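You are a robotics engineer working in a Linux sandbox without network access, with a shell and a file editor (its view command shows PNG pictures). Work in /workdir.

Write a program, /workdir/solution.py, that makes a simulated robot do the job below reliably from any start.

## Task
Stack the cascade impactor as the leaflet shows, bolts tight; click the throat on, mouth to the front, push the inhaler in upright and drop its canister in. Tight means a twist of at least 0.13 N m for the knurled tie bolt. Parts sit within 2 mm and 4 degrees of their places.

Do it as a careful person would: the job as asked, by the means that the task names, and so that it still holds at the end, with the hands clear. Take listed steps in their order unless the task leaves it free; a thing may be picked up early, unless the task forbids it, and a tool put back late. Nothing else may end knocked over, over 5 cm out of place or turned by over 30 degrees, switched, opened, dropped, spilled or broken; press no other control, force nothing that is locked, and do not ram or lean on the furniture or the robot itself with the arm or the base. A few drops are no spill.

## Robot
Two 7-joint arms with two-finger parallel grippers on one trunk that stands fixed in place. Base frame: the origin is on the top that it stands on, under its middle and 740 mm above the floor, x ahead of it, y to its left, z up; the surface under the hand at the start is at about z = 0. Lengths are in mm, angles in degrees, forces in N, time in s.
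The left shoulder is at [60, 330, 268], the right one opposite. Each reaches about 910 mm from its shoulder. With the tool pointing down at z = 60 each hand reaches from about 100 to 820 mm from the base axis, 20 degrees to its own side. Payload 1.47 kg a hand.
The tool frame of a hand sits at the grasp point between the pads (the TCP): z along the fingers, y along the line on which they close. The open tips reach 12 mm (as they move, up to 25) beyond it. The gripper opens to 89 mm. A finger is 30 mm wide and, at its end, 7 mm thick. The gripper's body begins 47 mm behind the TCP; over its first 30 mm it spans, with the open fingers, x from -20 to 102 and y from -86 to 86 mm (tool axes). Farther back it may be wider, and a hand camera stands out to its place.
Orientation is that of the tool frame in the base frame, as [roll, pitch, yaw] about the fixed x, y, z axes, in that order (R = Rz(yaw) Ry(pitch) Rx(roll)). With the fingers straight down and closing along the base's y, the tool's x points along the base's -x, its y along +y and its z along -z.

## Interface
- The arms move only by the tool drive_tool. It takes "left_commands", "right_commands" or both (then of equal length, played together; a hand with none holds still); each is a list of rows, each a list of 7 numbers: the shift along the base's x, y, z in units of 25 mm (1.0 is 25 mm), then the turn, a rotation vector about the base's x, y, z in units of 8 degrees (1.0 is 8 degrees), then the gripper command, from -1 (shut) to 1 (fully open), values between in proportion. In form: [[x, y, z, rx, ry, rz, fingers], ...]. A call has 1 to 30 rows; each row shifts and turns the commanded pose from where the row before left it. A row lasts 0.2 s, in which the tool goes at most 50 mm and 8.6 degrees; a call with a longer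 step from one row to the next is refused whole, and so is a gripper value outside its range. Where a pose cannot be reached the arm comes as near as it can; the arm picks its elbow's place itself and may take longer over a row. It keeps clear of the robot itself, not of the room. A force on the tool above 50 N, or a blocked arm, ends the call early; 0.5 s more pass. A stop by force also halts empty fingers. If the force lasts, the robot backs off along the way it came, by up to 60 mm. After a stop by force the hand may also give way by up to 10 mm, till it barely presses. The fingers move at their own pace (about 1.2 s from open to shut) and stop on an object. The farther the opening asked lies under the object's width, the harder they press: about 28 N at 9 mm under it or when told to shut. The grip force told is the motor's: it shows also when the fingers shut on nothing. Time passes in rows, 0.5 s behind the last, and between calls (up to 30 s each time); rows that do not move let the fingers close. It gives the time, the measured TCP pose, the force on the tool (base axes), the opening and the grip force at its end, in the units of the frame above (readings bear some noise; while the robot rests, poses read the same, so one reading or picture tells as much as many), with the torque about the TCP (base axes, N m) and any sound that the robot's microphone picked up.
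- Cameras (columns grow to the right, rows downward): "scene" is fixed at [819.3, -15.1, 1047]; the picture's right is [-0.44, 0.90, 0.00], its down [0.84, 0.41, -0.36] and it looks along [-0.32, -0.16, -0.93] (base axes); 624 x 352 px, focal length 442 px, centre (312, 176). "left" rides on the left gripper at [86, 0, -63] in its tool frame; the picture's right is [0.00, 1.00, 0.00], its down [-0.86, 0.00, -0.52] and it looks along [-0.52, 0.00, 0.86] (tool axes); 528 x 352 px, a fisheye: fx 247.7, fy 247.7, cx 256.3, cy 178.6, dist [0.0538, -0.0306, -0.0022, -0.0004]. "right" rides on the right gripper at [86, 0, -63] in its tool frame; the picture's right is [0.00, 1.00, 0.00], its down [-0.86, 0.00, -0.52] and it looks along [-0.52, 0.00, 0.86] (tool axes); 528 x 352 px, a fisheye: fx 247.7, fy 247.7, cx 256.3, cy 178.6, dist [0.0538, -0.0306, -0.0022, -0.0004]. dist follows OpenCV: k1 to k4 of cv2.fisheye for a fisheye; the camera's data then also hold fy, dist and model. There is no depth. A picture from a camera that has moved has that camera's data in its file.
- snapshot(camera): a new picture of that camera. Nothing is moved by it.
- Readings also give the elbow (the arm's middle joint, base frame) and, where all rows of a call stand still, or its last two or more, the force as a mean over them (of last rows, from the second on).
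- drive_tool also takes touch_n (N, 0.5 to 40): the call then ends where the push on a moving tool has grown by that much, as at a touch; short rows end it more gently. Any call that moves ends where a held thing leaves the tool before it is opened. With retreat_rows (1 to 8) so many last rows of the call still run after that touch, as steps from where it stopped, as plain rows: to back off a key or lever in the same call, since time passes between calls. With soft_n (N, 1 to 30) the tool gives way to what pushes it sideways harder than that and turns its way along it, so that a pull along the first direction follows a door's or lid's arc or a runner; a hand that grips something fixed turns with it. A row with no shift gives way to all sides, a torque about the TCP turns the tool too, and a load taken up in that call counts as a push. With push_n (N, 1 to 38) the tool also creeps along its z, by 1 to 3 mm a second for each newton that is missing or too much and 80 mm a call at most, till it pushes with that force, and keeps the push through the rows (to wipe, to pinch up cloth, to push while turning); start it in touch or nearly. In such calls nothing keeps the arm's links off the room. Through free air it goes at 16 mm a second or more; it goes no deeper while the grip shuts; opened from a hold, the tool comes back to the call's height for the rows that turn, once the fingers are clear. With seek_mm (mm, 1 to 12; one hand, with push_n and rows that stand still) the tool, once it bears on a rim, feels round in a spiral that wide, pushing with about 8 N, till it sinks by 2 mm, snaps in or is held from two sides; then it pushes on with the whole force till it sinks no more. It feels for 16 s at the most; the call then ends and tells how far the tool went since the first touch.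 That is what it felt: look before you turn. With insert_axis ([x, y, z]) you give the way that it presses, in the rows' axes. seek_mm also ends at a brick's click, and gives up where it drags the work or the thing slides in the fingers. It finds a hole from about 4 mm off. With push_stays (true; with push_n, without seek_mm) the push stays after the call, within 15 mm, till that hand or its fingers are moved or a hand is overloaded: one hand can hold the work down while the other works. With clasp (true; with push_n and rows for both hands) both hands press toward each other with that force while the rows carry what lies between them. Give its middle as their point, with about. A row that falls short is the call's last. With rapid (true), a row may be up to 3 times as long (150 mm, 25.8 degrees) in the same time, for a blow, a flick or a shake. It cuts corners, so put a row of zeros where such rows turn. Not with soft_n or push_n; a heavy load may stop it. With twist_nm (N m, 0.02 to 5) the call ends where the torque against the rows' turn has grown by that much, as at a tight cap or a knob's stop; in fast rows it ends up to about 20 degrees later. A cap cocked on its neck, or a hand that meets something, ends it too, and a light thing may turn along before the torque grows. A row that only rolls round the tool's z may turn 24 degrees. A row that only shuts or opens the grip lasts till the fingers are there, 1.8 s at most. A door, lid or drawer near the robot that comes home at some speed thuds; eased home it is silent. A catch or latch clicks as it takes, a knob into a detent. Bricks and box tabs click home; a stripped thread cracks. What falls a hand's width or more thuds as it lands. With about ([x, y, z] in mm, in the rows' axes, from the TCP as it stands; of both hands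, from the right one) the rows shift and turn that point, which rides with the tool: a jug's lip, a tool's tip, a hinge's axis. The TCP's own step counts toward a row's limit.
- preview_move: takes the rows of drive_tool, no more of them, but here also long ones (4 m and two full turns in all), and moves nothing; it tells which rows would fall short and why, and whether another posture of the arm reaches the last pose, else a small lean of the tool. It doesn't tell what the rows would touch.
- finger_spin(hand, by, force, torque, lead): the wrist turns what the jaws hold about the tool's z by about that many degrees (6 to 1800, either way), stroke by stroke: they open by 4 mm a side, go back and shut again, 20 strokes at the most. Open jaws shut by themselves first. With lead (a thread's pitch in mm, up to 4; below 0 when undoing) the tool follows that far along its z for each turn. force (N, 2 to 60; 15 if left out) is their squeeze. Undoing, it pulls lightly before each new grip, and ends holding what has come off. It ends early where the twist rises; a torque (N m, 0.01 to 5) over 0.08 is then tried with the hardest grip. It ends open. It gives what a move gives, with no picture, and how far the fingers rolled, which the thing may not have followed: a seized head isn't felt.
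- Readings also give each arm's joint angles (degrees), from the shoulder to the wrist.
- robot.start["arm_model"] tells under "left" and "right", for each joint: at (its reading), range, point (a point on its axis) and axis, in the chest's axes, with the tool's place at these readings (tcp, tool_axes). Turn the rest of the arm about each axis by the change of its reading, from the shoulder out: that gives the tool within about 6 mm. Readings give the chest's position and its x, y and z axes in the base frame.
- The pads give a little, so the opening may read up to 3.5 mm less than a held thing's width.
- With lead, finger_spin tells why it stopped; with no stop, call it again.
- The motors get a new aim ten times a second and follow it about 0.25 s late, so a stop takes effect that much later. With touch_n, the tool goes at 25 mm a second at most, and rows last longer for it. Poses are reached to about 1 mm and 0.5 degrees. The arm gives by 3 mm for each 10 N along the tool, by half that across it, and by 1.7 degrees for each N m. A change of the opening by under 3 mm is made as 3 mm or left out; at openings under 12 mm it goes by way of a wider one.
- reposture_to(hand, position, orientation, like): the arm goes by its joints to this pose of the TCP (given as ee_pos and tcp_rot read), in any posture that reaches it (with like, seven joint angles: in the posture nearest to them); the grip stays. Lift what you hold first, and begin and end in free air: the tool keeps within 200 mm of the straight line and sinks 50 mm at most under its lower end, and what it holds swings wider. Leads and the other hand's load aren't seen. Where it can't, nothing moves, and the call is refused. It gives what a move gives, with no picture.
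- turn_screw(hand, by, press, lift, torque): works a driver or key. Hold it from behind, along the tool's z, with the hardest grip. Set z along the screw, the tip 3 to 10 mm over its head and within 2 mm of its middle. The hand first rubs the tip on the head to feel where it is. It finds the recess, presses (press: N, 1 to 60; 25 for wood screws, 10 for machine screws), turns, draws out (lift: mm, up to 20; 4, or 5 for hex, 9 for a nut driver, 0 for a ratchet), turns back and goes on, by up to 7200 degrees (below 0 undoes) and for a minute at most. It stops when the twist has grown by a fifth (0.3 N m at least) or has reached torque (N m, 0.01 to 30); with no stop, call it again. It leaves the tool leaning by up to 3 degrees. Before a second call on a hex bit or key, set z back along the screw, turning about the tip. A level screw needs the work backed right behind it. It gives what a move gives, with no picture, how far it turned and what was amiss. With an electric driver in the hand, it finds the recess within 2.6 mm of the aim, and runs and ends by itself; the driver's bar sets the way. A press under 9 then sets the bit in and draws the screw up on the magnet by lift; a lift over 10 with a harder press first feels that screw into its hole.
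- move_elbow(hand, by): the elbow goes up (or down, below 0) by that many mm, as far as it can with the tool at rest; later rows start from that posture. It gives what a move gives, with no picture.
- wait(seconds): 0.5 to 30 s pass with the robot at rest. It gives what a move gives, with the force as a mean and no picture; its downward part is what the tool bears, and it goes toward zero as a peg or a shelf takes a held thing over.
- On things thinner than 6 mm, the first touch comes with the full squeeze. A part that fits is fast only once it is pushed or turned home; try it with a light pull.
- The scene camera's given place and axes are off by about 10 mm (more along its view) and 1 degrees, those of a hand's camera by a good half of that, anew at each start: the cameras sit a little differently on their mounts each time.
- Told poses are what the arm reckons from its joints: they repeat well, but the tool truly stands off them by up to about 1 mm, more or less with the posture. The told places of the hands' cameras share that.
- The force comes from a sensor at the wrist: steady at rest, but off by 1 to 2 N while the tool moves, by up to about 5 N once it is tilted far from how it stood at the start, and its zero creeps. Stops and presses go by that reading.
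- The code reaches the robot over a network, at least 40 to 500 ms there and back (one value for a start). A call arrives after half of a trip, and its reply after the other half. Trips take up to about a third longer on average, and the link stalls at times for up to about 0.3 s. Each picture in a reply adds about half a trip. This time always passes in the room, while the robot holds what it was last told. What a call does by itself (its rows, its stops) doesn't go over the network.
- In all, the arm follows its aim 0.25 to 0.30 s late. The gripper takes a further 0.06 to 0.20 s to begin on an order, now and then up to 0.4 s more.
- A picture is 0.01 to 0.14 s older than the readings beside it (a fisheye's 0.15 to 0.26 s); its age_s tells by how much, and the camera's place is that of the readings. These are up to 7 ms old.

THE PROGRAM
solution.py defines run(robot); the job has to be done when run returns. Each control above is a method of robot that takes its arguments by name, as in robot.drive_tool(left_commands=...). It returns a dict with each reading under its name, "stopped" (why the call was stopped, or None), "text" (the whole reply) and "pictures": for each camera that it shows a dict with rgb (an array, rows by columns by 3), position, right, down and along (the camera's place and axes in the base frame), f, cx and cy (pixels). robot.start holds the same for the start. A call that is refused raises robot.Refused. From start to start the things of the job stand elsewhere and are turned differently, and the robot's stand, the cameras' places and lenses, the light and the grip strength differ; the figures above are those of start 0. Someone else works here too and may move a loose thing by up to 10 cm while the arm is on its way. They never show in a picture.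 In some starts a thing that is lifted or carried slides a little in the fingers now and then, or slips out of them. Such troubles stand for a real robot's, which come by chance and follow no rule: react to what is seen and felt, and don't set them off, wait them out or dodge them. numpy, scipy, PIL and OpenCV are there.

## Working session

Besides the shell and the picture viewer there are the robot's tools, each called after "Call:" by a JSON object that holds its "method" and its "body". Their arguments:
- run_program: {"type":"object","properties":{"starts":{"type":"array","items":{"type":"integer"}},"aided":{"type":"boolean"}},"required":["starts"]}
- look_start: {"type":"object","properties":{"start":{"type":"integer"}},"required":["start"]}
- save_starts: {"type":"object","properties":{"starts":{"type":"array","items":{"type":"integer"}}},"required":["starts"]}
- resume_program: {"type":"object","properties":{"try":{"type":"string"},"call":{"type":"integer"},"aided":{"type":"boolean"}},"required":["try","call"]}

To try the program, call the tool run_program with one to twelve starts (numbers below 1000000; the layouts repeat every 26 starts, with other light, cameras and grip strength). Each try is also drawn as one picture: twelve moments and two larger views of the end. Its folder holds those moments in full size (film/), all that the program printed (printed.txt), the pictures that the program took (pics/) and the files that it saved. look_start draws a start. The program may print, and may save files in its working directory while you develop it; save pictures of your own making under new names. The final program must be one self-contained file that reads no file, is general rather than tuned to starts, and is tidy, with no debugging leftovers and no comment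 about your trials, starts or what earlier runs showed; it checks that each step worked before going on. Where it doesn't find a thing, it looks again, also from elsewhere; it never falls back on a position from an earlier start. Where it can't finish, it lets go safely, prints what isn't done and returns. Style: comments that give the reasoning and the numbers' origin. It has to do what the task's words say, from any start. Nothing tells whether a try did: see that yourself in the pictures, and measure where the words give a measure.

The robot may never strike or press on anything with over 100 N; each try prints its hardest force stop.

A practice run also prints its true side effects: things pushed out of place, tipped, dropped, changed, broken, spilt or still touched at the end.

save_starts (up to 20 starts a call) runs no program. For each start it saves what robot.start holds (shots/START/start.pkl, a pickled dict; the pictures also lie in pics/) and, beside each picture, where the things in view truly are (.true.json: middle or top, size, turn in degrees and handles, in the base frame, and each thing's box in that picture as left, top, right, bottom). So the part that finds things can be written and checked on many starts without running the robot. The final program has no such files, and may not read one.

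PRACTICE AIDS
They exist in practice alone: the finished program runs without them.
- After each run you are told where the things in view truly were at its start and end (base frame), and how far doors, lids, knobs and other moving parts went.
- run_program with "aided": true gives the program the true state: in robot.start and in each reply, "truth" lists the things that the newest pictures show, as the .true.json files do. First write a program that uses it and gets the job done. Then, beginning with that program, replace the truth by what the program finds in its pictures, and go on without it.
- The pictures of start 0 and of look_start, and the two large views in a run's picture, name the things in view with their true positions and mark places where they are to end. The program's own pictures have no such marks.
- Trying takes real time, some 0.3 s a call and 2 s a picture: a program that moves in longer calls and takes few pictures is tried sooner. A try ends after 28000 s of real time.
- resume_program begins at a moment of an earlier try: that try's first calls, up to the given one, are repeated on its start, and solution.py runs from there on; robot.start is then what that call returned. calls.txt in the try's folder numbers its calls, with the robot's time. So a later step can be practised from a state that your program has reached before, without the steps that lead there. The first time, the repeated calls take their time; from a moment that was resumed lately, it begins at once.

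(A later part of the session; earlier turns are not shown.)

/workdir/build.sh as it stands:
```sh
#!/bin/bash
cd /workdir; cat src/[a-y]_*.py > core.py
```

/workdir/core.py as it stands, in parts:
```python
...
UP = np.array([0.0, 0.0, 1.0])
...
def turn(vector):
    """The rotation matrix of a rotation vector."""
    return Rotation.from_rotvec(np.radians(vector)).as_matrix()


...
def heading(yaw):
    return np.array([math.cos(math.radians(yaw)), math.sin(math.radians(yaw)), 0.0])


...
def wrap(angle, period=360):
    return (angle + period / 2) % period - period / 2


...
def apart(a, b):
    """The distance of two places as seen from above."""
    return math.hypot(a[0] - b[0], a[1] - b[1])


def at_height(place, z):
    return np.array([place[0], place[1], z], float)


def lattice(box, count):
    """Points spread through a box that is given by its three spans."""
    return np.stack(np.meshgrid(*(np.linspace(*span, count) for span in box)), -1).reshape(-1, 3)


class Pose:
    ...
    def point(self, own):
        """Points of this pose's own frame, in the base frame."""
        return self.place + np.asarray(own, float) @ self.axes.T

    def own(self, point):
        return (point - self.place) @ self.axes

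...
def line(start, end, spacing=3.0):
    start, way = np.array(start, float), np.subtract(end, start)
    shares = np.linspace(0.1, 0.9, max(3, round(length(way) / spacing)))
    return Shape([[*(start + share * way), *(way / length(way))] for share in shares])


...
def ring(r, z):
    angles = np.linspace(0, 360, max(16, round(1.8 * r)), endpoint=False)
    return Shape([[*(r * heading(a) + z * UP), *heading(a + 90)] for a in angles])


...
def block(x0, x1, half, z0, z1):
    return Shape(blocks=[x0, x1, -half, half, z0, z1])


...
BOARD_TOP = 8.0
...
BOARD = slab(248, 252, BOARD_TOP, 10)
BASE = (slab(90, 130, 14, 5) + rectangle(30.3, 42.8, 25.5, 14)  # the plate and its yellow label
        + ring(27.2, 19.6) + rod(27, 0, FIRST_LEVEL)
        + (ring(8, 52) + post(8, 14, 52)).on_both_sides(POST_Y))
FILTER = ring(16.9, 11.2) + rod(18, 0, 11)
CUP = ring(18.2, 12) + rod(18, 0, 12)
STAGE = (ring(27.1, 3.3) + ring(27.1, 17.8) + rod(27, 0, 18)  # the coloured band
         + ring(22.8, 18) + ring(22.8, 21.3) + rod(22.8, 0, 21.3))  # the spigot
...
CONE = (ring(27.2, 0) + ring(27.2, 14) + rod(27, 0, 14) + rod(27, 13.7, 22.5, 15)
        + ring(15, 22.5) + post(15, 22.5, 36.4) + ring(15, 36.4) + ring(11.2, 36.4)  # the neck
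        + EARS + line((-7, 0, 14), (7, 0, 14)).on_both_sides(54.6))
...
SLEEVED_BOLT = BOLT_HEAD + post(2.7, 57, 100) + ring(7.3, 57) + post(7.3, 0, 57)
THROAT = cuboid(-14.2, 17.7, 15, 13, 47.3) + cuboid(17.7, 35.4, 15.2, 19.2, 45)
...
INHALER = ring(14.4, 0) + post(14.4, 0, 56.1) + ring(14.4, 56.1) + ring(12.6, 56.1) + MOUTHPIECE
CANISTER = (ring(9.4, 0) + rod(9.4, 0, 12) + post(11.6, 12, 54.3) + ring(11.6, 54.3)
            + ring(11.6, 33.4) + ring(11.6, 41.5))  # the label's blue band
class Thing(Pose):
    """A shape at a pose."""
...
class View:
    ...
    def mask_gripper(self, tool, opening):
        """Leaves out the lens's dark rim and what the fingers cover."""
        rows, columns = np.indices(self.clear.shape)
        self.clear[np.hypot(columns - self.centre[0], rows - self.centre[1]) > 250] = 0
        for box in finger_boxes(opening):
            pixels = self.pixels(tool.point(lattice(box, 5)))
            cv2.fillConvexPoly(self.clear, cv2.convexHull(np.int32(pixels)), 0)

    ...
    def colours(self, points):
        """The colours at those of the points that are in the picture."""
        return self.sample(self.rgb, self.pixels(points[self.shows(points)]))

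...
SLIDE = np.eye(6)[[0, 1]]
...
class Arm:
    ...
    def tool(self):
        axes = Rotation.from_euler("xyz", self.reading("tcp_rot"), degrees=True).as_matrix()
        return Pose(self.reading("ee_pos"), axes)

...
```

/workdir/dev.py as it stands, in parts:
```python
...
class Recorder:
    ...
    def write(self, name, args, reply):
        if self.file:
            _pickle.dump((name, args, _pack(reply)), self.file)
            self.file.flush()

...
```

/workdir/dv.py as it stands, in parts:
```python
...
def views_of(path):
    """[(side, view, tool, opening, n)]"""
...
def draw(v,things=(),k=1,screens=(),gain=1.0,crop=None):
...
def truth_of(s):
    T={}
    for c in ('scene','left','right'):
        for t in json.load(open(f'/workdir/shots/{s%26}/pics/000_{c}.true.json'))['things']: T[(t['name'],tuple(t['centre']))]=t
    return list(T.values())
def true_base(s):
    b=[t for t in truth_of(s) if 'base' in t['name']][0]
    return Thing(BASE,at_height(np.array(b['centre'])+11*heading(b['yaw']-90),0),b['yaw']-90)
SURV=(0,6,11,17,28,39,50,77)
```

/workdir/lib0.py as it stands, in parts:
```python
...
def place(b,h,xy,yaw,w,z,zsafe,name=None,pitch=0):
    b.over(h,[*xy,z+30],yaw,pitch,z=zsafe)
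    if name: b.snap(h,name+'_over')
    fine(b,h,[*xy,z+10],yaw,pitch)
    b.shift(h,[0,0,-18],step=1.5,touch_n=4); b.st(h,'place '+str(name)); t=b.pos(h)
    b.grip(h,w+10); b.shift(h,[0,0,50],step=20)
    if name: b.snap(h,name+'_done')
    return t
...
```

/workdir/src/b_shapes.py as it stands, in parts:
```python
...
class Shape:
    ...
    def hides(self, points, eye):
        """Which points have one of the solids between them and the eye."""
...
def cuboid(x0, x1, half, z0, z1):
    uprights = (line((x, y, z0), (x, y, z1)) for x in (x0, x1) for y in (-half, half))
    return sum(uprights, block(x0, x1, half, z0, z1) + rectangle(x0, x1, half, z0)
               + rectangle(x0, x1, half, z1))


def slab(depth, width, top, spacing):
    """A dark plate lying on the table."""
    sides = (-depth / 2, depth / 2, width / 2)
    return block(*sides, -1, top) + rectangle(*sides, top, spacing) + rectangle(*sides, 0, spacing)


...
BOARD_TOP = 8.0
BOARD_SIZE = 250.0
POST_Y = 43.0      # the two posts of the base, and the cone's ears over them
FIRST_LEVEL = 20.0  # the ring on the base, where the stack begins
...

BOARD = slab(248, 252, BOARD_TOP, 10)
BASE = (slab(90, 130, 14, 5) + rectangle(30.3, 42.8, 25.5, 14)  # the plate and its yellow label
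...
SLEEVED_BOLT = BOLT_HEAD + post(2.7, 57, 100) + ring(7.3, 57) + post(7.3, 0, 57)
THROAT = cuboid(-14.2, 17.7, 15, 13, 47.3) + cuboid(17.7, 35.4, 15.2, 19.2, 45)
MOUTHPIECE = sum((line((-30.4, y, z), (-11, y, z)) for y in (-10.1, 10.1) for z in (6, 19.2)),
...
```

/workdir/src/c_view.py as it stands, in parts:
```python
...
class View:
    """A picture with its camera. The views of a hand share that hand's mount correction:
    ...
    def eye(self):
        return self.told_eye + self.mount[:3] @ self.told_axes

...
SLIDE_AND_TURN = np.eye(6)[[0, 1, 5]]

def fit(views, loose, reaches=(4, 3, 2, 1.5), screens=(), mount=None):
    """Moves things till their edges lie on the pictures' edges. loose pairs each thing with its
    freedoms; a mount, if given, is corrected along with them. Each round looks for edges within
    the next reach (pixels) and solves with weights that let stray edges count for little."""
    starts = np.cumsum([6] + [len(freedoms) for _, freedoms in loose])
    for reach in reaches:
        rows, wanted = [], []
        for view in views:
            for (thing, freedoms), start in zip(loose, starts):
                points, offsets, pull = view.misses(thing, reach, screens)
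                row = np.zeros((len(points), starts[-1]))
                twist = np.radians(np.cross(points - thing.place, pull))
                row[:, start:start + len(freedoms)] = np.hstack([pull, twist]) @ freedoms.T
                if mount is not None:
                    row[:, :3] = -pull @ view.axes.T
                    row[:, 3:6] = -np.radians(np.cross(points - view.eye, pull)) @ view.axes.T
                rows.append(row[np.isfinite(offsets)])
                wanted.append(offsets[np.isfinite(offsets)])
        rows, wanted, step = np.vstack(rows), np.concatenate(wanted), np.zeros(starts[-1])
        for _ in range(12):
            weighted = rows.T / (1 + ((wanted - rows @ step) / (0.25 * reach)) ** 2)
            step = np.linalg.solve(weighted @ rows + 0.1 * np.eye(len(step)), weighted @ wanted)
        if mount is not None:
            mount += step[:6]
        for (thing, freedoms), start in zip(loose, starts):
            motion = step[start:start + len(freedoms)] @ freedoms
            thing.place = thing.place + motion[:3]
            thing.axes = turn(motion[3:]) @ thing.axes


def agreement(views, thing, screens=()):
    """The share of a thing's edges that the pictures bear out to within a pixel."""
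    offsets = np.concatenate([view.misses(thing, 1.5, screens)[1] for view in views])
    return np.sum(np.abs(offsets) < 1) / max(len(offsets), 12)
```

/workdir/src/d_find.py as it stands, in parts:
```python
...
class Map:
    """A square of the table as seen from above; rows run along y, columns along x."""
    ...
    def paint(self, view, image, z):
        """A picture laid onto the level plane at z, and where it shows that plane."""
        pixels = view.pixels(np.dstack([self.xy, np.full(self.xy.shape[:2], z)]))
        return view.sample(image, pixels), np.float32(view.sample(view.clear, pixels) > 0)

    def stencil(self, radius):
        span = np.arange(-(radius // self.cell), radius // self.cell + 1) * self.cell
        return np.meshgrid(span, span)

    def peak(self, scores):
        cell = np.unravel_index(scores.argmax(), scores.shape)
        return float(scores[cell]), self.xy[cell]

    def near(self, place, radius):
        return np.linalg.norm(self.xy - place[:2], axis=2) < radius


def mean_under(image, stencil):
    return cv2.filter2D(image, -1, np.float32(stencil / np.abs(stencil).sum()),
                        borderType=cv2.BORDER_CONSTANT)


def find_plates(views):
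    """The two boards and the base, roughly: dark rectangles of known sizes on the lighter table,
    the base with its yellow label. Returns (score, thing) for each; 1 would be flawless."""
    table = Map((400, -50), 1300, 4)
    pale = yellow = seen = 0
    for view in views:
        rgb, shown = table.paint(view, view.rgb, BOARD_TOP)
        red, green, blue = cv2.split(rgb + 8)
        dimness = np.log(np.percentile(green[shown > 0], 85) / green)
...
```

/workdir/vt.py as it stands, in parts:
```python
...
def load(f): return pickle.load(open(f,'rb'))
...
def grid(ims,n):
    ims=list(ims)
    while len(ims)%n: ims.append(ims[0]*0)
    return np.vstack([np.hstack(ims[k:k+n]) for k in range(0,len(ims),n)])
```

```bash
cd /workdir && python3 - <<'E'
s=open('src/d_find.py').read()
old=s[s.index('def find_plates'):]
new='''def find_plate(views, shape, middle, radius, others=()):
    """A board or the base, roughly: a dark rectangle of its size on the lighter table, the base
    with its yellow label. Returns the thing and its score, which would be 1 if flawless."""
    table = Map(middle, 2 * radius + 400, 4)
    pale = yellow = seen = 0
    for view in views:
        rgb, shown = table.paint(view, view.rgb, BOARD_TOP)
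        red, green, blue = cv2.split(rgb + 8)
        dimness = np.log(np.percentile(view.rgb[..., 1], 85) / green)
        pale += np.clip((0.7 - dimness) / 0.25, -1, 1) * shown  # a board is a third as bright
        yellowness = np.minimum(red / 1.15, green) / blue * (red > green)
        yellow += np.clip(2 * (yellowness - 1.6), 0, 1) * shown
        seen += shown
    pale, yellow = pale / np.maximum(seen, 1), yellow / np.maximum(seen, 1)

    allowed = table.near(middle, radius)
    for other in others:
        allowed &= ~table.near(other.place, 170)
    _, depth, _, width, _, _ = shape.blocks[0]
    band = 14  # the strips on either side of the outline that are compared
    x, y = table.stencil(math.hypot(depth, width) + band)
    found = []
    for yaw in np.arange(-180, 180, 6) if shape is BASE else np.arange(-45, 45, 3):
        cos, sin, _ = heading(yaw)
        ahead, aside = x * cos + y * sin, np.abs(y * cos - x * sin)
        outside = np.maximum(np.abs(ahead) - depth, aside - width)
        scores = mean_under(pale, np.sign(outside) * (np.abs(outside) < band))
        if shape is BASE:
            label = (np.abs(ahead - 36.5) < 6) & (aside < 25)
            scores = 0.7 * scores + 0.5 * mean_under(yellow, label)
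        found.append((*table.peak(np.where(allowed, scores, -1)), yaw))
    score, xy, yaw = max(found, key=lambda candidate: candidate[0])
    return Thing(shape, at_height(xy, 0), yaw), score
'''
s=s.replace(old,new)
open('src/d_find.py','w').write(s)
s=open('src/c_view.py').read()
s=s.replace('''        rows, wanted = [], []
''','''        rows, wanted = [], []
        if mount is not None:  # what the pictures leave open stays as the robot tells it
            rows, wanted = [np.eye(6, starts[-1]) * reach / MOUNT_DOUBT[:, None]], [-mount * reach / MOUNT_DOUBT]
''')
s=s.replace('''

def fit(''','''MOUNT_DOUBT = np.array([6, 6, 6, 0.6, 0.6, 0.6])  # how far a hand's camera sits off its told place


def fit(''')
open('src/c_view.py','w').write(s)
E
./build.sh
cat > t1.py <<'E'
exec(open('dv.py').read())
import pickle
for s in range(26):
    d=pickle.load(open(f'shots/{s}/start.pkl','rb')); tb=true_base(s); V=[View(d['pictures']['scene'])]; mid=np.array([400,-50,0.])
    t0=time.time(); a,sa=find_plate(V,BOARD,mid,450); b,sb=find_plate(V,BOARD,mid,450,[a]); c,sc=find_plate(V,BASE,mid,450,[a,b])
    print(s,'%.2f %.2f %.2f'%(sa,sb,sc),a.place[:2],b.place[:2],(c.place-tb.place)[:2].round(),round(c.yaw-tb.yaw),end=' | ' if s%2==0 else '\n')
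E
cat > t4.py <<'E'
exec(open('dv.py').read())
ims=[]
def calib(s):
    st,V=views_of(f'runs/018_start{s}/log.pkl'); tb=true_base(s)
    S=[View(st['pictures']['scene'])]; mid=np.array([400,-50,0.])
    a,sa=find_plate(S,BOARD,mid,450); b,sb=find_plate(S,BOARD,mid,450,[a]); c,sc=find_plate(S,BASE,mid,450,[a,b])
    out=[]
    for W,g in zip((V[:5],V[5:]),sorted([a,b],key=lambda t:-t.place[1])):
        t0=time.time()
        board,sc=find_plate(W,BOARD,g.place,60); base,sb=find_plate(W,BASE,c.place,130)
        e0=base.place-tb.place
        m=W[0].mount
        fit(W[:3],[(board,SLIDE_AND_TURN)],(12,8,5,3),mount=m); m1=m.copy()
        fit(W,[(board,SLIDE_AND_TURN),(base,SLIDE_AND_TURN)],(12,8,5,3,2,1.5),mount=m)
        if __name__=='__main__': print(s,W[0].side,'%.2f %.2f'%(sc,sb),e0[:2].round(),m1.round(1),m.round(1),(base.place-tb.place)[:2].round(1),round(wrap(base.yaw-tb.yaw),1),'%.2f %.2f'%(agreement(W,board),agreement(W[3:],base)),'%.1fs'%(time.time()-t0))
        out.append((W,board,base))
    return out
if __name__=='__main__':
  for s in SURV:
    for W,board,base in calib(s):
        if s in (6,): ims+=[draw(W[1],[board,base],2),draw(W[3],[board,base],2)]
  cv2.imwrite('v/a.png',vt.grid(ims[:4],2))
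E
python3 t1.py; python3 t4.py
```

```text
0 0.76 0.75 1.02 [ 526. -352.] [530. 132.] [-2. -7.] 3 | 1 0.87 0.80 1.02 [ 526. -340.] [550. 136.] [16. -7.] -1
2 0.75 0.71 1.03 [ 502. -356.] [514. 136.] [-15. -10.] -2 | 3 0.90 0.65 1.05 [ 522. -340.] [522. 136.] [-4.  2.] -1
4 0.69 0.66 0.91 [ 542. -352.] [514. 132.] [ 6. -5.] -1 | 5 0.79 0.67 1.02 [ 542. -356.] [538. 128.] [15. -8.] 5
6 0.74 0.56 0.80 [ 570. -300.] [226.  44.] [14. -5.] 0 | 7 0.66 0.60 0.78 [550. 108.] [ 534. -368.] [ 14. -29.] 0
8 0.89 0.73 0.91 [ 526. -340.] [510. 140.] [-1. -2.] 1 | 9 0.91 0.68 1.01 [ 518. -340.] [534. 144.] [2. 1.] 3
10 0.76 0.73 1.02 [ 546. -308.] [546. 168.] [16. 31.] -2 | 11 0.76 0.64 0.83 [ 538. -300.] [206.  64.] [-4.  4.] 1
12 0.82 0.69 1.03 [ 542. -352.] [534. 148.] [ 7. -0.] 0 | 13 0.74 0.71 1.00 [ 542. -272.] [510. 220.] [ 9. 21.] 2
14 0.77 0.65 0.95 [ 514. -364.] [526. 116.] [  6. -18.] 3 | 15 0.68 0.67 0.99 [514. 148.] [ 490. -320.] [-23.   7.] -1
16 0.83 0.70 1.01 [ 550. -324.] [538. 164.] [15. 21.] 3 | 17 0.78 0.62 0.86 [ 530. -252.] [486. 224.] [ -9. -18.] 4
18 0.77 0.58 0.87 [ 530. -360.] [518. 112.] [ -2. -16.] 1 | 19 0.78 0.68 0.99 [558. 120.] [ 546. -348.] [ 29. -21.] 2
20 0.64 0.63 0.94 [550. 132.] [ 562. -372.] [ 19. -21.] 0 | 21 0.79 0.69 1.06 [ 486. -364.] [482. 124.] [-29. -18.] 0
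22 0.84 0.62 0.97 [ 534. -336.] [506. 148.] [3. 7.] 3 | 23 0.69 0.64 1.00 [ 526. -312.] [510. 164.] [-2. 18.] -3
24 0.74 0.69 1.00 [ 522. -348.] [534. 132.] [ -1. -10.] -2 | 25 0.74 0.58 0.89 [ 530. -340.] [534. 152.] [-9. 13.] 0
0 left 0.37 0.61 [ 4. -1.] [-7.   4.2  2.3 -0.3 -0.2 -0. ] [-5.8  3.7  1.5 -0.5 -0.4 -0.1] [-0.1  0.8] 0.1 0.76 0.82 0.4s
0 right 0.42 0.59 [-4. -1.] [  1.9  -2.2 -13.4  -0.    1.    0. ] [  5.6  -0.1 -10.7   0.4   0.3   0.3] [0.7 0. ] -0.2 0.84 0.85 0.4s
6 left 0.52 0.77 [-0.  1.] [ 1.2 -3.9  1.6 -0.1  0.  -0. ] [ 2.8 -3.1 -4.4 -0.2 -0.4  0.5] [0.3 0.7] -0.5 0.77 0.82 0.4s
6 right 0.53 0.75 [ 4. -3.] [  1.1  -0.1 -10.5  -0.3   0.1   0. ] [  3.2  -2.6 -11.2  -0.6  -0.5   0.4] [-0.2  1. ] -0.5 0.73 0.94 0.4s
11 left 0.44 0.85 [-2.  2.] [-0.4  0.7 -1.4 -0.6  0.4  0.1] [-2.8  1.7 -8.  -0.6  0.7  0.2] [0.5 0.4] 0.1 0.74 0.81 0.4s
11 right 0.64 0.81 [-2.  2.] [ 1.1  0.  -4.1  0.1 -0.4 -0.1] [-0.  -1.2 -1.4  0.1 -0.3 -0.1] [-0.1  0.3] 0.3 0.74 0.81 0.4s
17 left 0.36 0.51 [-3. -8.] [ 6.2 -3.6  9.7  0.4  0.1  0. ] [ 6.  -3.7  9.4  0.4  0.2 -0. ] [-0.7  0.1] 0.4 0.78 0.69 0.4s
17 right 0.62 0.73 [5. 0.] [ 0.9  0.2  2.7 -0.6  0.   0. ] [-3.   2.5  5.3 -0.1  0.8 -0.3] [ 0.6 -1. ] 0.3 0.74 0.90 0.4s
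28 left 0.50 0.65 [-1.  0.] [ 3.1 -3.   4.1  0.1 -0.  -0. ] [ 3.2 -3.7  2.1  0.1  0.  -0.2] [-0.2  0.2] -0.2 0.77 0.93 0.4s
28 right 0.44 0.60 [-5. -4.] [-4.3 -0.4 -6.6 -0.1 -0.6 -0. ] [-3.9  0.8 -4.3  0.2 -0.6  0. ] [-0.   0.2] -0.2 0.76 0.82 0.4s
39 left 0.51 0.65 [ 3. -5.] [-1.2  0.  10.4 -0.3 -0.1 -0. ] [-1.8 -1.1  9.  -0.4 -0.1  0.2] [1.9 0.4] 0.2 0.76 0.84 0.4s
39 right 0.46 0.50 [-9.  3.] [  1.9 -11.1 -10.9  -0.7   0.   -0. ] [-0.1 -5.2 -9.6  0.3  0.8 -1.2] [-6.8  1.7] 2.6 0.79 0.54 0.4s
50 left 0.44 0.58 [1. 4.] [ 8.6  0.8  4.  -0.  -0.  -0. ] [4.9 1.7 3.5 0.1 0.6 0.1] [ 0.2 -0.6] 0.3 0.73 0.83 0.4s
50 right 0.43 0.70 [ 1. -4.] [ 0.2  3.7 -7.1 -0.9  0.   0. ] [ 0.2  7.2 -4.6 -0.2 -0.1  0.2] [ 0.5 -0.7] 0.2 0.77 0.76 0.4s
77 left 0.55 0.87 [1. 3.] [ 2.9  0.1 -4.8 -0.  -0.1 -0.1] [ 3.4  0.4 -8.2 -0.2 -0.4  0.1] [-0.2 -0.1] -0.4 0.67 0.79 0.4s
77 right 0.66 0.80 [-3. -1.] [-1.6 -4.9 -6.4 -0.7 -0.1 -0. ] [-3.4 -1.2 -6.4  0.   0.4 -0.4] [-0.5 -0.4] 0.0 0.86 0.90 0.4s
```

```bash
cd /workdir && cat > t5.py <<'E'
__name__='x'
exec(open('t4.py').read())
for s in SURV:
    for W,board,base in calib(s):
        if (s,W[0].side)==(39,'right'): continue
        m=W[0].mount
        def side(k,top=8,d=124,w=126):
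            C=[(d,-w),(d,w),(-d,w),(-d,-w)]; a,b=C[k],C[(k+1)%4]
            return block(-d,d,w,-1,top)+line((*a,top),(*b,top),8)+line((*a,0),(*b,0),8)
        T=[Thing(side(k),board.place,board.yaw) for k in range(4)]
        fr=[np.array([[*heading(board.yaw+90*k),0,0,0],[0,0,0,0,0,1]]) for k in range(4)]
        fit(W,list(zip(T,fr))+[(base,SLIDE_AND_TURN)],(4,3,2,1.5,1.5),mount=m)
        off=[(t.place-board.place)@heading(board.yaw+90*k) for k,t in enumerate(T)]
        print(s,W[0].side,round(board.yaw,1),'depth %.1f width %.1f'%(248+off[0]+off[2],252+off[1]+off[3]),m.round(1),[round(agreement(W,t),2) for t in T+[base]])
E
python3 t5.py
```

```text
0 left 4.6 depth 248.2 width 258.1 [-5.7  3.7  1.4 -0.5 -0.4 -0.1] [np.float64(1.0), np.float64(0.94), np.float64(0.9), np.float64(0.77), np.float64(0.83)]
0 right 4.7 depth 248.6 width 248.7 [  5.5  -0.1 -10.8   0.4   0.3   0.3] [np.float64(1.0), np.float64(0.86), np.float64(0.96), np.float64(0.97), np.float64(0.85)]
6 left 44.8 depth 248.2 width 258.0 [ 2.8 -3.1 -4.5 -0.2 -0.4  0.4] [np.float64(0.99), np.float64(0.93), np.float64(0.89), np.float64(0.86), np.float64(0.86)]
6 right 42.2 depth 249.6 width 249.7 [  3.1  -2.7 -11.4  -0.6  -0.4   0.4] [np.float64(1.0), np.float64(0.81), np.float64(0.98), np.float64(0.98), np.float64(0.93)]
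11 left 44.0 depth 248.5 width 258.3 [-2.8  1.5 -8.3 -0.7  0.7  0.1] [np.float64(1.0), np.float64(0.94), np.float64(0.9), np.float64(0.83), np.float64(0.82)]
11 right -41.1 depth 248.0 width 248.0 [-0.  -1.3 -1.3  0.1 -0.3 -0.1] [np.float64(0.99), np.float64(1.0), np.float64(0.77), np.float64(0.96), np.float64(0.8)]
17 left 1.4 depth 247.9 width 257.9 [ 6.  -3.9  9.4  0.4  0.2 -0. ] [np.float64(0.98), np.float64(0.91), np.float64(0.88), np.float64(0.84), np.float64(0.74)]
17 right 1.7 depth 248.6 width 248.7 [-3.   2.3  5.3 -0.1  0.8 -0.2] [np.float64(1.0), np.float64(0.74), np.float64(0.98), np.float64(0.96), np.float64(0.87)]
28 left 2.9 depth 248.8 width 258.6 [ 3.1 -3.7  2.   0.   0.1 -0.2] [np.float64(0.98), np.float64(0.99), np.float64(0.9), np.float64(0.84), np.float64(0.88)]
28 right -3.4 depth 248.0 width 250.4 [-3.8  1.  -4.5  0.2 -0.7  0. ] [np.float64(1.0), np.float64(0.54), np.float64(0.88), np.float64(0.98), np.float64(0.78)]
39 left 1.2 depth 248.4 width 258.3 [-1.8 -1.2  8.9 -0.5 -0.   0.2] [np.float64(1.0), np.float64(0.96), np.float64(0.88), np.float64(0.82), np.float64(0.75)]
50 left 7.6 depth 248.0 width 258.2 [4.8 1.7 3.5 0.1 0.6 0.2] [np.float64(0.99), np.float64(0.9), np.float64(0.89), np.float64(0.74), np.float64(0.81)]
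50 right 6.0 depth 247.9 width 248.0 [ 0.2  7.2 -4.4 -0.1 -0.1  0.2] [np.float64(1.0), np.float64(0.72), np.float64(0.98), np.float64(0.92), np.float64(0.78)]
77 left 2.4 depth 249.2 width 259.3 [ 3.1  0.1 -8.1 -0.4 -0.3  0.1] [np.float64(0.89), np.float64(0.95), np.float64(0.79), np.float64(0.79), np.float64(0.79)]
77 right 0.3 depth 249.4 width 249.3 [-3.2 -1.2 -6.   0.   0.3 -0.5] [np.float64(1.0), np.float64(0.81), np.float64(0.95), np.float64(0.96), np.float64(0.87)]
```

```bash
cd /workdir && cat > t6.py <<'E'
exec(open('dv.py').read())
ML=np.array([-5.54,4.05,1.8,-0.31,-0.45,-0.12]); MR=np.array([4.17,-0.65,-10.58,0.49,0.74,0.09])
def old(f):
    p=vt.load(f); v=View(p,ML if p['hand']=='left' else MR); v.tool=Pose(p['tcp'],p['R']); v.mask_gripper(v.tool,p['opening']); return v
ims=[]
for f,sh in [('007_start0/00filter_pre',FILTER),('007_start0/02cup_pre',CUP),('007_start0/01purple_pre',STAGE),('007_start0/12cone_pre',CONE),('008_start0/b0_pre',SLEEVED_BOLT),('010_start0/thr_pre',THROAT),('013_start0/inh_pre',INHALER),('013_start0/can_pre',CANISTER)]:
    v=old(f'runs/{f}.pkl'); t=Thing(sh,at_height(v.tool.place,12 if sh is THROAT else 8),4.6)
    if sh is INHALER: t.place[:2]=(565.2,62.9)
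    if sh is THROAT: t.place[:2]=(434.1,172.7)
    fit([v],[(t,SLIDE_AND_TURN)],(5,3,2,1.5)); print(f,t.place,round(t.yaw,1),agreement([v],t))
    h=sh.edges[:,2].max()
    ims.append(draw(v,[t],3,gain=1.2,crop=(t.point([0,0,h*.6 if h<100 else 95]),390,420)))
cv2.imwrite('v/a.png',vt.grid(ims,4))
E
python3 t6.py
```

```text
007_start0/00filter_pre [624.2  190.15   8.  ] 4.6 1.0
007_start0/02cup_pre [ 606.38 -255.59    8.  ] 4.6 1.0
007_start0/01purple_pre [ 447.4  -440.69    8.  ] 4.6 0.9097744360902256
007_start0/12cone_pre [459.24  77.37   8.  ] 4.7 0.9041916167664671
008_start0/b0_pre [488.85 240.21   8.  ] 4.6 0.9523809523809523
010_start0/thr_pre [434.14 172.44  12.  ] 3.9 0.7169811320754716
013_start0/inh_pre [565.68  62.05   8.  ] 4.6 0.92
013_start0/can_pre [553.93 158.45   8.  ] 4.6 0.9620253164556962
```

View /workdir/v/a.png

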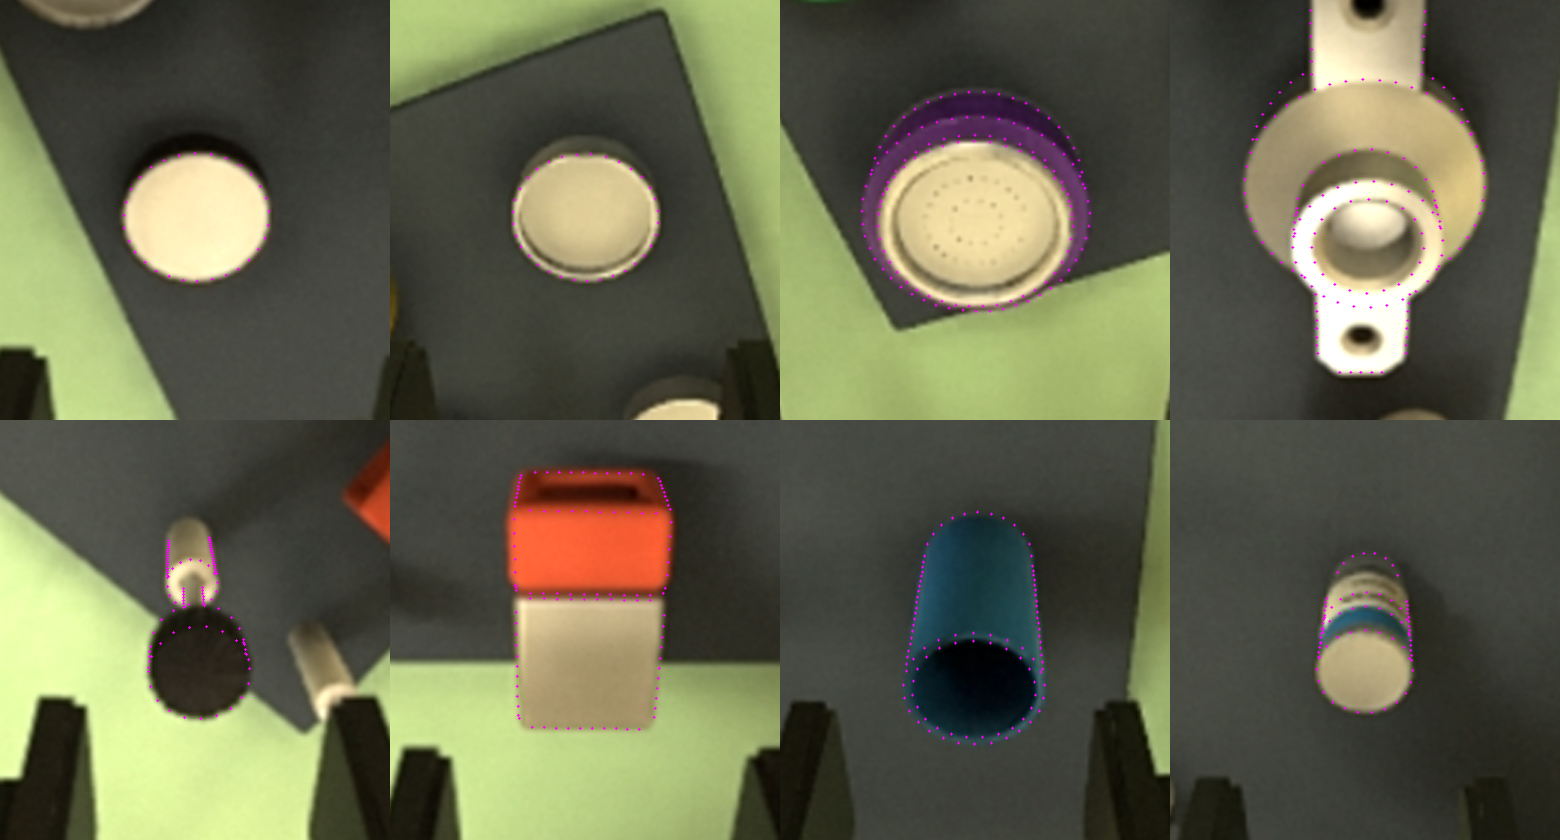

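```bash
cd /workdir && python3 - <<'E'
s=open('src/b_shapes.py').read()
s=s.replace("BOARD = slab(248, 252, BOARD_TOP, 10)","BOARD = slab(248, 253, BOARD_TOP, 10)  # one is 248 mm wide, the other 258")
s=s.replace("BOARD_SIZE = 250.0\n","")
s=s.replace("cuboid(17.7, 35.4, 15.2, 19.2, 45)","cuboid(17.7, 35.4, 16, 19.2, 45)")
open('src/b_shapes.py','w').write(s)
E
cat >> src/d_find.py <<'E'


def edge_field(views, table, z):
    """How the edges run on the level plane at z, as a complex number of twice their normal's
    angle: near 1 in size where all the views show the same clear edge."""
    field = seen = 0
    for view in views:
        tone, shown = table.paint(view, view.tone, z)
        tone = cv2.GaussianBlur(tone, (0, 0), 1.0)
        slope = np.gradient(tone, axis=1) + 1j * np.gradient(tone, axis=0)
        shown = cv2.erode(shown, np.ones((5, 5)))
        field += shown * np.sum(slope ** 2, axis=2) / (np.sum(np.abs(slope) ** 2, axis=2) + 0.08)
        seen += shown
    return field / np.maximum(seen, min(2, len(views)))


def sightings(views, shape, period, middle, radius, floor, count):
    """The likeliest poses of an upright thing, by the outline of its top. It looks the same
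    after each turn by period; 0 stands for a round thing."""
    table = Map(middle, 2 * radius + 60, 1)
    edges = shape.edges[shape.edges[:, 5] == 0]
    edges = edges[edges[:, 2] > edges[:, 2].max() - 4]
    yaws = np.arange(0, period or 1, 8)
    scores = np.zeros((len(yaws), *table.xy.shape[:2]), np.float32)
    for z in np.unique(edges[:, 2].round()):
        field = np.complex64(edge_field(views, table, floor + z))
        level = edges[edges[:, 2].round() == z]
        for score, yaw in zip(scores, yaws):
            columns, rows, _ = np.int32(np.round(level[:, :3] @ turn(yaw * UP).T)).T + 40
            along = (level[:, 3] + 1j * level[:, 4]) * np.exp(1j * math.radians(yaw))
            stencil = np.zeros((81, 81), np.complex64)
            np.add.at(stencil, (rows, columns), -along ** 2 / len(edges))
            for part in (np.real, np.imag):
                score += cv2.filter2D(part(field).copy(), -1, part(stencil).copy())
    best, yaws = np.where(table.near(middle, radius), scores.max(0), -1), yaws[scores.argmax(0)]
    for _ in range(count):
        score, xy = table.peak(best)
        best[table.near(xy, 12)] = -1
        yield Thing(shape, at_height(xy, floor), yaws[table.near(xy, 0.5)][0]), score


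def colours_on(views, thing, patch):
    """The colours of the pictures at those points of a patch that the thing doesn't hide."""
    points = patch.edges[:, :3]
    return np.vstack([view.colours(thing.point(points[~thing.shape.hides(points, thing.own(view.eye))]))
                      for view in views])
E
./build.sh
cat > t7.py <<'E'
__name__='x'
exec(open('t4.py').read())
import pickle
K=dict(stage=(STAGE,0,8,6),cone=(CONE,0,8,1),throat=(THROAT,360,12,1),inhaler=(INHALER,0,8,1),bolt=(SLEEVED_BOLT,0,8,2),canister=(CANISTER,0,8,1),cup=(CUP,0,8,3),filter=(FILTER,0,8,1))
C={}
for s in SURV:
    C[s]=calib(s)
    for W,board,base in C[s]:
        if s not in (6,50): continue
        print('--',s,W[0].side)
        for k,(sh,per,fl,n) in K.items():
            t0=time.time(); o=[]
            for t,sc in sightings(W[:3],sh,per,board.place,180,fl,n+2):
                fit(W[:3],[(t,SLIDE_AND_TURN)],(2,1.5))
                o.append('%d,%d %.2f %.2f'%(*board.own(t.place)[:2],sc,agreement(W[:3],t)))
            print(k,' | '.join(o),'%.1fs'%(time.time()-t0))
E
python3 t7.py
```

```text
-- 6 left
stage -75,-58 0.42 0.44 | 90,-98 0.36 0.49 | 90,-34 0.33 0.44 | 90,-21 0.33 0.43 | 88,45 0.31 0.49 | 90,30 0.31 0.40 | 89,-86 0.31 0.44 | 101,-94 0.27 0.48 0.4s
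cone -77,-59 0.80 0.72 | 18,16 0.39 0.38 | 23,-84 0.38 0.51 0.2s
throat -95,37 0.81 0.91 | -73,37 0.50 0.66 | -41,36 0.49 0.67 2.3s
inhaler 26,-82 0.82 0.75 | 21,14 0.60 0.62 | -88,146 0.37 0.42 0.2s
bolt -34,99 0.79 0.94 | 46,-58 0.47 0.43 | -60,-73 0.36 0.38 | 13,-89 0.33 0.49 0.2s
canister 21,14 0.97 0.91 | 26,-83 0.93 0.60 | -73,-59 0.40 0.60 0.1s
cup 94,-27 0.97 0.98 | 94,-95 0.97 0.99 | 94,41 0.96 0.75 | -88,-62 0.61 0.51 | -15,-173 0.33 0.58 0.2s
filter 94,40 0.98 1.00 | 96,-95 0.92 0.74 | 94,-29 0.90 0.79 0.1s
-- 6 right
stage 2,1 0.95 0.97 | 2,87 0.91 0.84 | -84,87 0.90 0.94 | 2,-85 0.90 0.97 | -84,1 0.90 0.92 | -84,-85 0.89 0.93 | 3,76 0.46 0.58 | -77,80 0.44 0.58 0.3s
cone 4,0 0.55 0.55 | -78,80 0.49 0.55 | 3,81 0.46 0.54 0.2s
throat -77,78 0.29 0.57 | -168,-57 0.29 0.45 | -129,-52 0.28 0.30 2.2s
inhaler 80,-55 0.31 0.31 | 80,14 0.30 0.28 | 63,62 0.26 0.21 0.2s
bolt 30,-77 0.50 0.42 | 31,-21 0.48 0.31 | -30,-22 0.45 0.31 | 32,33 0.42 0.30 0.2s
canister -169,-27 0.28 0.54 | 79,15 0.27 0.37 | 78,83 0.27 0.44 0.1s
cup 90,-83 0.98 1.00 | 90,1 0.97 1.00 | 90,86 0.96 1.00 | 5,-3 0.67 0.76 | 0,93 0.65 0.85 0.2s
filter 91,-85 0.91 0.79 | 91,2 0.91 0.84 | 90,85 0.86 0.83 0.1s
-- 50 left
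stage 93,-100 0.39 0.29 | -73,-57 0.37 0.31 | 97,32 0.36 0.28 | 85,-89 0.36 0.24 | 97,-31 0.36 0.23 | 90,-19 0.33 0.23 | 84,40 0.31 0.21 | 99,-88 0.30 0.21 0.4s
cone -78,-59 0.63 0.68 | 22,15 0.43 0.16 | 25,-83 0.41 0.25 0.2s
throat -95,37 0.83 0.84 | -59,37 0.52 0.47 | -42,38 0.50 0.44 2.3s
inhaler 26,-82 0.84 0.82 | 22,15 0.63 0.29 | -79,160 0.45 0.27 0.2s
bolt -95,100 0.81 0.86 | -35,100 0.78 0.86 | 89,6 0.41 0.18 | 39,3 0.40 0.21 0.2s
canister 21,14 0.94 0.73 | 26,-82 0.93 0.47 | -66,42 0.41 0.40 0.2s
cup 94,-27 0.97 0.89 | 94,-95 0.96 0.89 | 93,40 0.94 0.80 | -88,-59 0.49 0.39 | 12,-85 0.35 0.48 0.2s
filter 94,40 0.98 0.90 | 93,-94 0.91 0.74 | 96,-27 0.91 0.54 0.1s
-- 50 right
stage 2,2 0.93 0.80 | 2,88 0.90 0.73 | 2,-83 0.88 0.79 | -84,2 0.87 0.76 | -84,88 0.86 0.83 | -84,-83 0.83 0.79 | 90,90 0.46 0.38 | 6,78 0.44 0.50 0.3s
cone 6,3 0.47 0.46 | 82,80 0.41 0.33 | 83,-78 0.38 0.25 0.2s
throat 20,144 0.34 0.44 | -6,146 0.30 0.32 | 3,2 0.28 0.47 2.4s
inhaler 3,2 0.35 0.42 | 4,77 0.32 0.52 | -70,79 0.30 0.50 0.2s
bolt 46,31 0.54 0.23 | 45,-23 0.42 0.25 | -8,31 0.41 0.32 | -4,-20 0.40 0.41 0.2s
canister 2,80 0.30 0.38 | -71,78 0.29 0.49 | 6,6 0.29 0.61 0.2s
cup 89,2 0.97 0.75 | 90,-82 0.97 0.60 | 89,88 0.97 0.72 | 0,-4 0.61 0.53 | 6,7 0.61 0.54 0.2s
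filter 87,2 0.94 0.53 | 88,-80 0.93 0.64 | 87,86 0.93 0.60 0.1s
```

```bash
cd /workdir && cat > t8.py <<'E'
__name__='x'
exec(open('t4.py').read())
import colorsys
SH={'stage':STAGE,'cup':CUP,'filter':FILTER,'canister':CANISTER,'cone':CONE}
for s in SURV:
    for W,board,base in calib(s):
        g=np.median(np.vstack([v.colours(board.point(lattice(((-115,115),(-115,115),(8,8)),12))) for v in W[:3]]),0)
        o=[]
        for t in truth_of(s):
            k=[k for k in SH if k in t['name']]
            if not k or apart(t['centre'],board.place)>170: continue
            k=k[0]; T=Thing(SH[k],at_height(t['centre'],8),t['yaw']-90); fit(W[:3],[(T,SLIDE)],(3,2,1.5))
            if k=='stage':
                c=np.median(colours_on(W[:3],T,ring(25.2,18)+ring(27,14)),0)/g; h,sa,v=colorsys.rgb_to_hsv(*c); o.append('%s %d %.2f %.1f'%(t['name'][:3],h*360,sa,v))
            elif k in('cup','filter'):
                c=colours_on(W[:3],T,ring(18,6))[:,1]/g[1]; top=np.median(colours_on(W[:3],T,ring(10,12)),0)/g
                o.append('%s %.2f %.2f %.1f'%(k[:3],np.percentile(c,20),np.median(c),top[1]))
        print(s,W[0].side[0],g.round(),' | '.join(o))
E
python3 t8.py
```

```text
0 l [55. 56. 50.] fil 0.29 0.47 3.8 | cup 0.98 1.39 3.0 | cup 0.85 1.02 2.6
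0 r [56. 57. 48.] pur 286 0.50 1.4 | blu 225 0.59 1.7 | gre 126 0.54 1.5 | cup 0.93 1.25 3.2 | yel 44 0.75 3.0 | cup 1.01 1.28 2.9 | ora 20 0.77 2.7 | cup 0.99 1.11 3.2 | red 4 0.73 2.0
6 l [49. 48. 40.] fil 0.26 0.49 4.1 | cup 0.89 1.34 3.9 | cup 0.84 1.34 3.3
6 r [60. 59. 49.] pur 285 0.45 1.4 | blu 224 0.59 1.6 | gre 125 0.54 1.4 | cup 0.86 1.29 3.3 | yel 47 0.74 2.8 | cup 1.04 1.25 3.3 | ora 21 0.77 2.4 | cup 0.92 1.17 3.1 | red 5 0.74 2.0
11 l [37. 35. 29.] fil 0.18 0.53 4.1 | cup 0.99 1.39 3.4 | cup 0.81 1.20 3.1
11 r [59. 54. 45.] pur 285 0.46 1.4 | blu 227 0.53 1.6 | gre 124 0.51 1.3 | cup 0.98 1.45 3.0 | yel 47 0.75 2.5 | cup 0.99 1.55 3.3 | ora 22 0.78 2.3 | cup 0.78 1.22 3.6 | red 5 0.72 1.9
17 l [77. 77. 62.] fil 0.40 0.57 3.3 | cup 0.95 1.45 3.2 | cup 0.85 1.16 2.6
17 r [65. 58. 45.] pur 285 0.50 1.4 | blu 227 0.58 1.6 | gre 125 0.51 1.5 | cup 0.86 1.15 3.5 | yel 45 0.70 3.0 | cup 0.90 1.31 3.0 | ora 19 0.77 2.6 | cup 1.04 1.35 3.0 | red 5 0.74 2.2
28 l [55. 54. 47.] fil 0.16 0.38 3.7 | cup 1.01 1.53 3.0 | cup 0.93 1.10 2.9
28 r [52. 52. 45.] pur 283 0.48 1.4 | blu 227 0.54 1.6 | gre 123 0.50 1.3 | cup 1.02 1.43 2.8 | yel 45 0.75 2.8 | cup 1.09 1.40 3.1 | ora 19 0.77 2.5 | cup 1.02 1.29 3.6 | red 4 0.72 2.0
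39 l [56. 55. 47.] fil 0.17 0.43 3.7 | cup 0.97 1.32 2.9 | cup 0.94 1.10 3.0
39 r [60. 57. 48.] pur 285 0.47 1.3 | blu 227 0.55 1.6 | gre 126 0.50 1.4 | cup 0.86 1.04 3.1 | yel 46 0.75 2.6 | cup 0.88 1.01 3.1 | ora 16 0.70 2.0 | cup 0.90 0.97 3.7 | red 4 0.72 1.9
50 l [66. 67. 59.] fil 0.42 0.54 3.6 | cup 0.92 1.10 3.0 | cup 1.00 1.39 2.8
50 r [71. 72. 61.] pur 285 0.46 1.3 | blu 228 0.50 1.6 | gre 122 0.46 1.4 | cup 1.05 1.26 3.2 | yel 44 0.70 2.7 | cup 1.15 1.60 3.1 | ora 20 0.75 2.3 | cup 1.00 1.32 3.5 | red 4 0.69 2.0
77 l [53. 54. 46.] fil 0.67 0.85 3.8 | cup 0.95 1.61 3.3 | cup 0.84 1.08 2.8
77 r [54. 55. 45.] pur 289 0.48 1.4 | blu 225 0.59 1.7 | gre 126 0.57 1.5 | cup 0.94 1.07 3.3 | yel 45 0.77 2.9 | cup 1.03 1.23 3.1 | ora 21 0.79 2.5 | cup 0.95 1.13 3.4 | red 4 0.75 2.1
```

```bash
cd /workdir && ls runs/018_start6/film; cat > t9.py <<'E'
__name__='x'
exec(open('t4.py').read())
ims=[]
(W,board,base),_=calib(6)
M=Thing(ring(55,0)+ring(55,15)+ring(28,100)+ring(28,200)+ring(28,300)+ring(28,400),(0,0,0))
ims=[draw(v,[M],1,gain=1.8) for v in W[:3]]
st,V=views_of('runs/018_start6/log.pkl')
sc=View(st['pictures']['scene']); ims.append(cv2.resize(draw(sc,[M],1,gain=1.3),(624,352))[:,96:])
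cv2.imwrite('v/a.png',cv2.resize(vt.grid(ims,2),None,fx=1.4,fy=1.4))
E
python3 t9.py
```

```text
00_0s.png
01_7s.png
02_14s.png
03_24s.png
04_30s.png
05_36s.png
06_36s.png
07_43s.png
08_49s.png
09_54s.png
10_54s.png
11_54s.png
```

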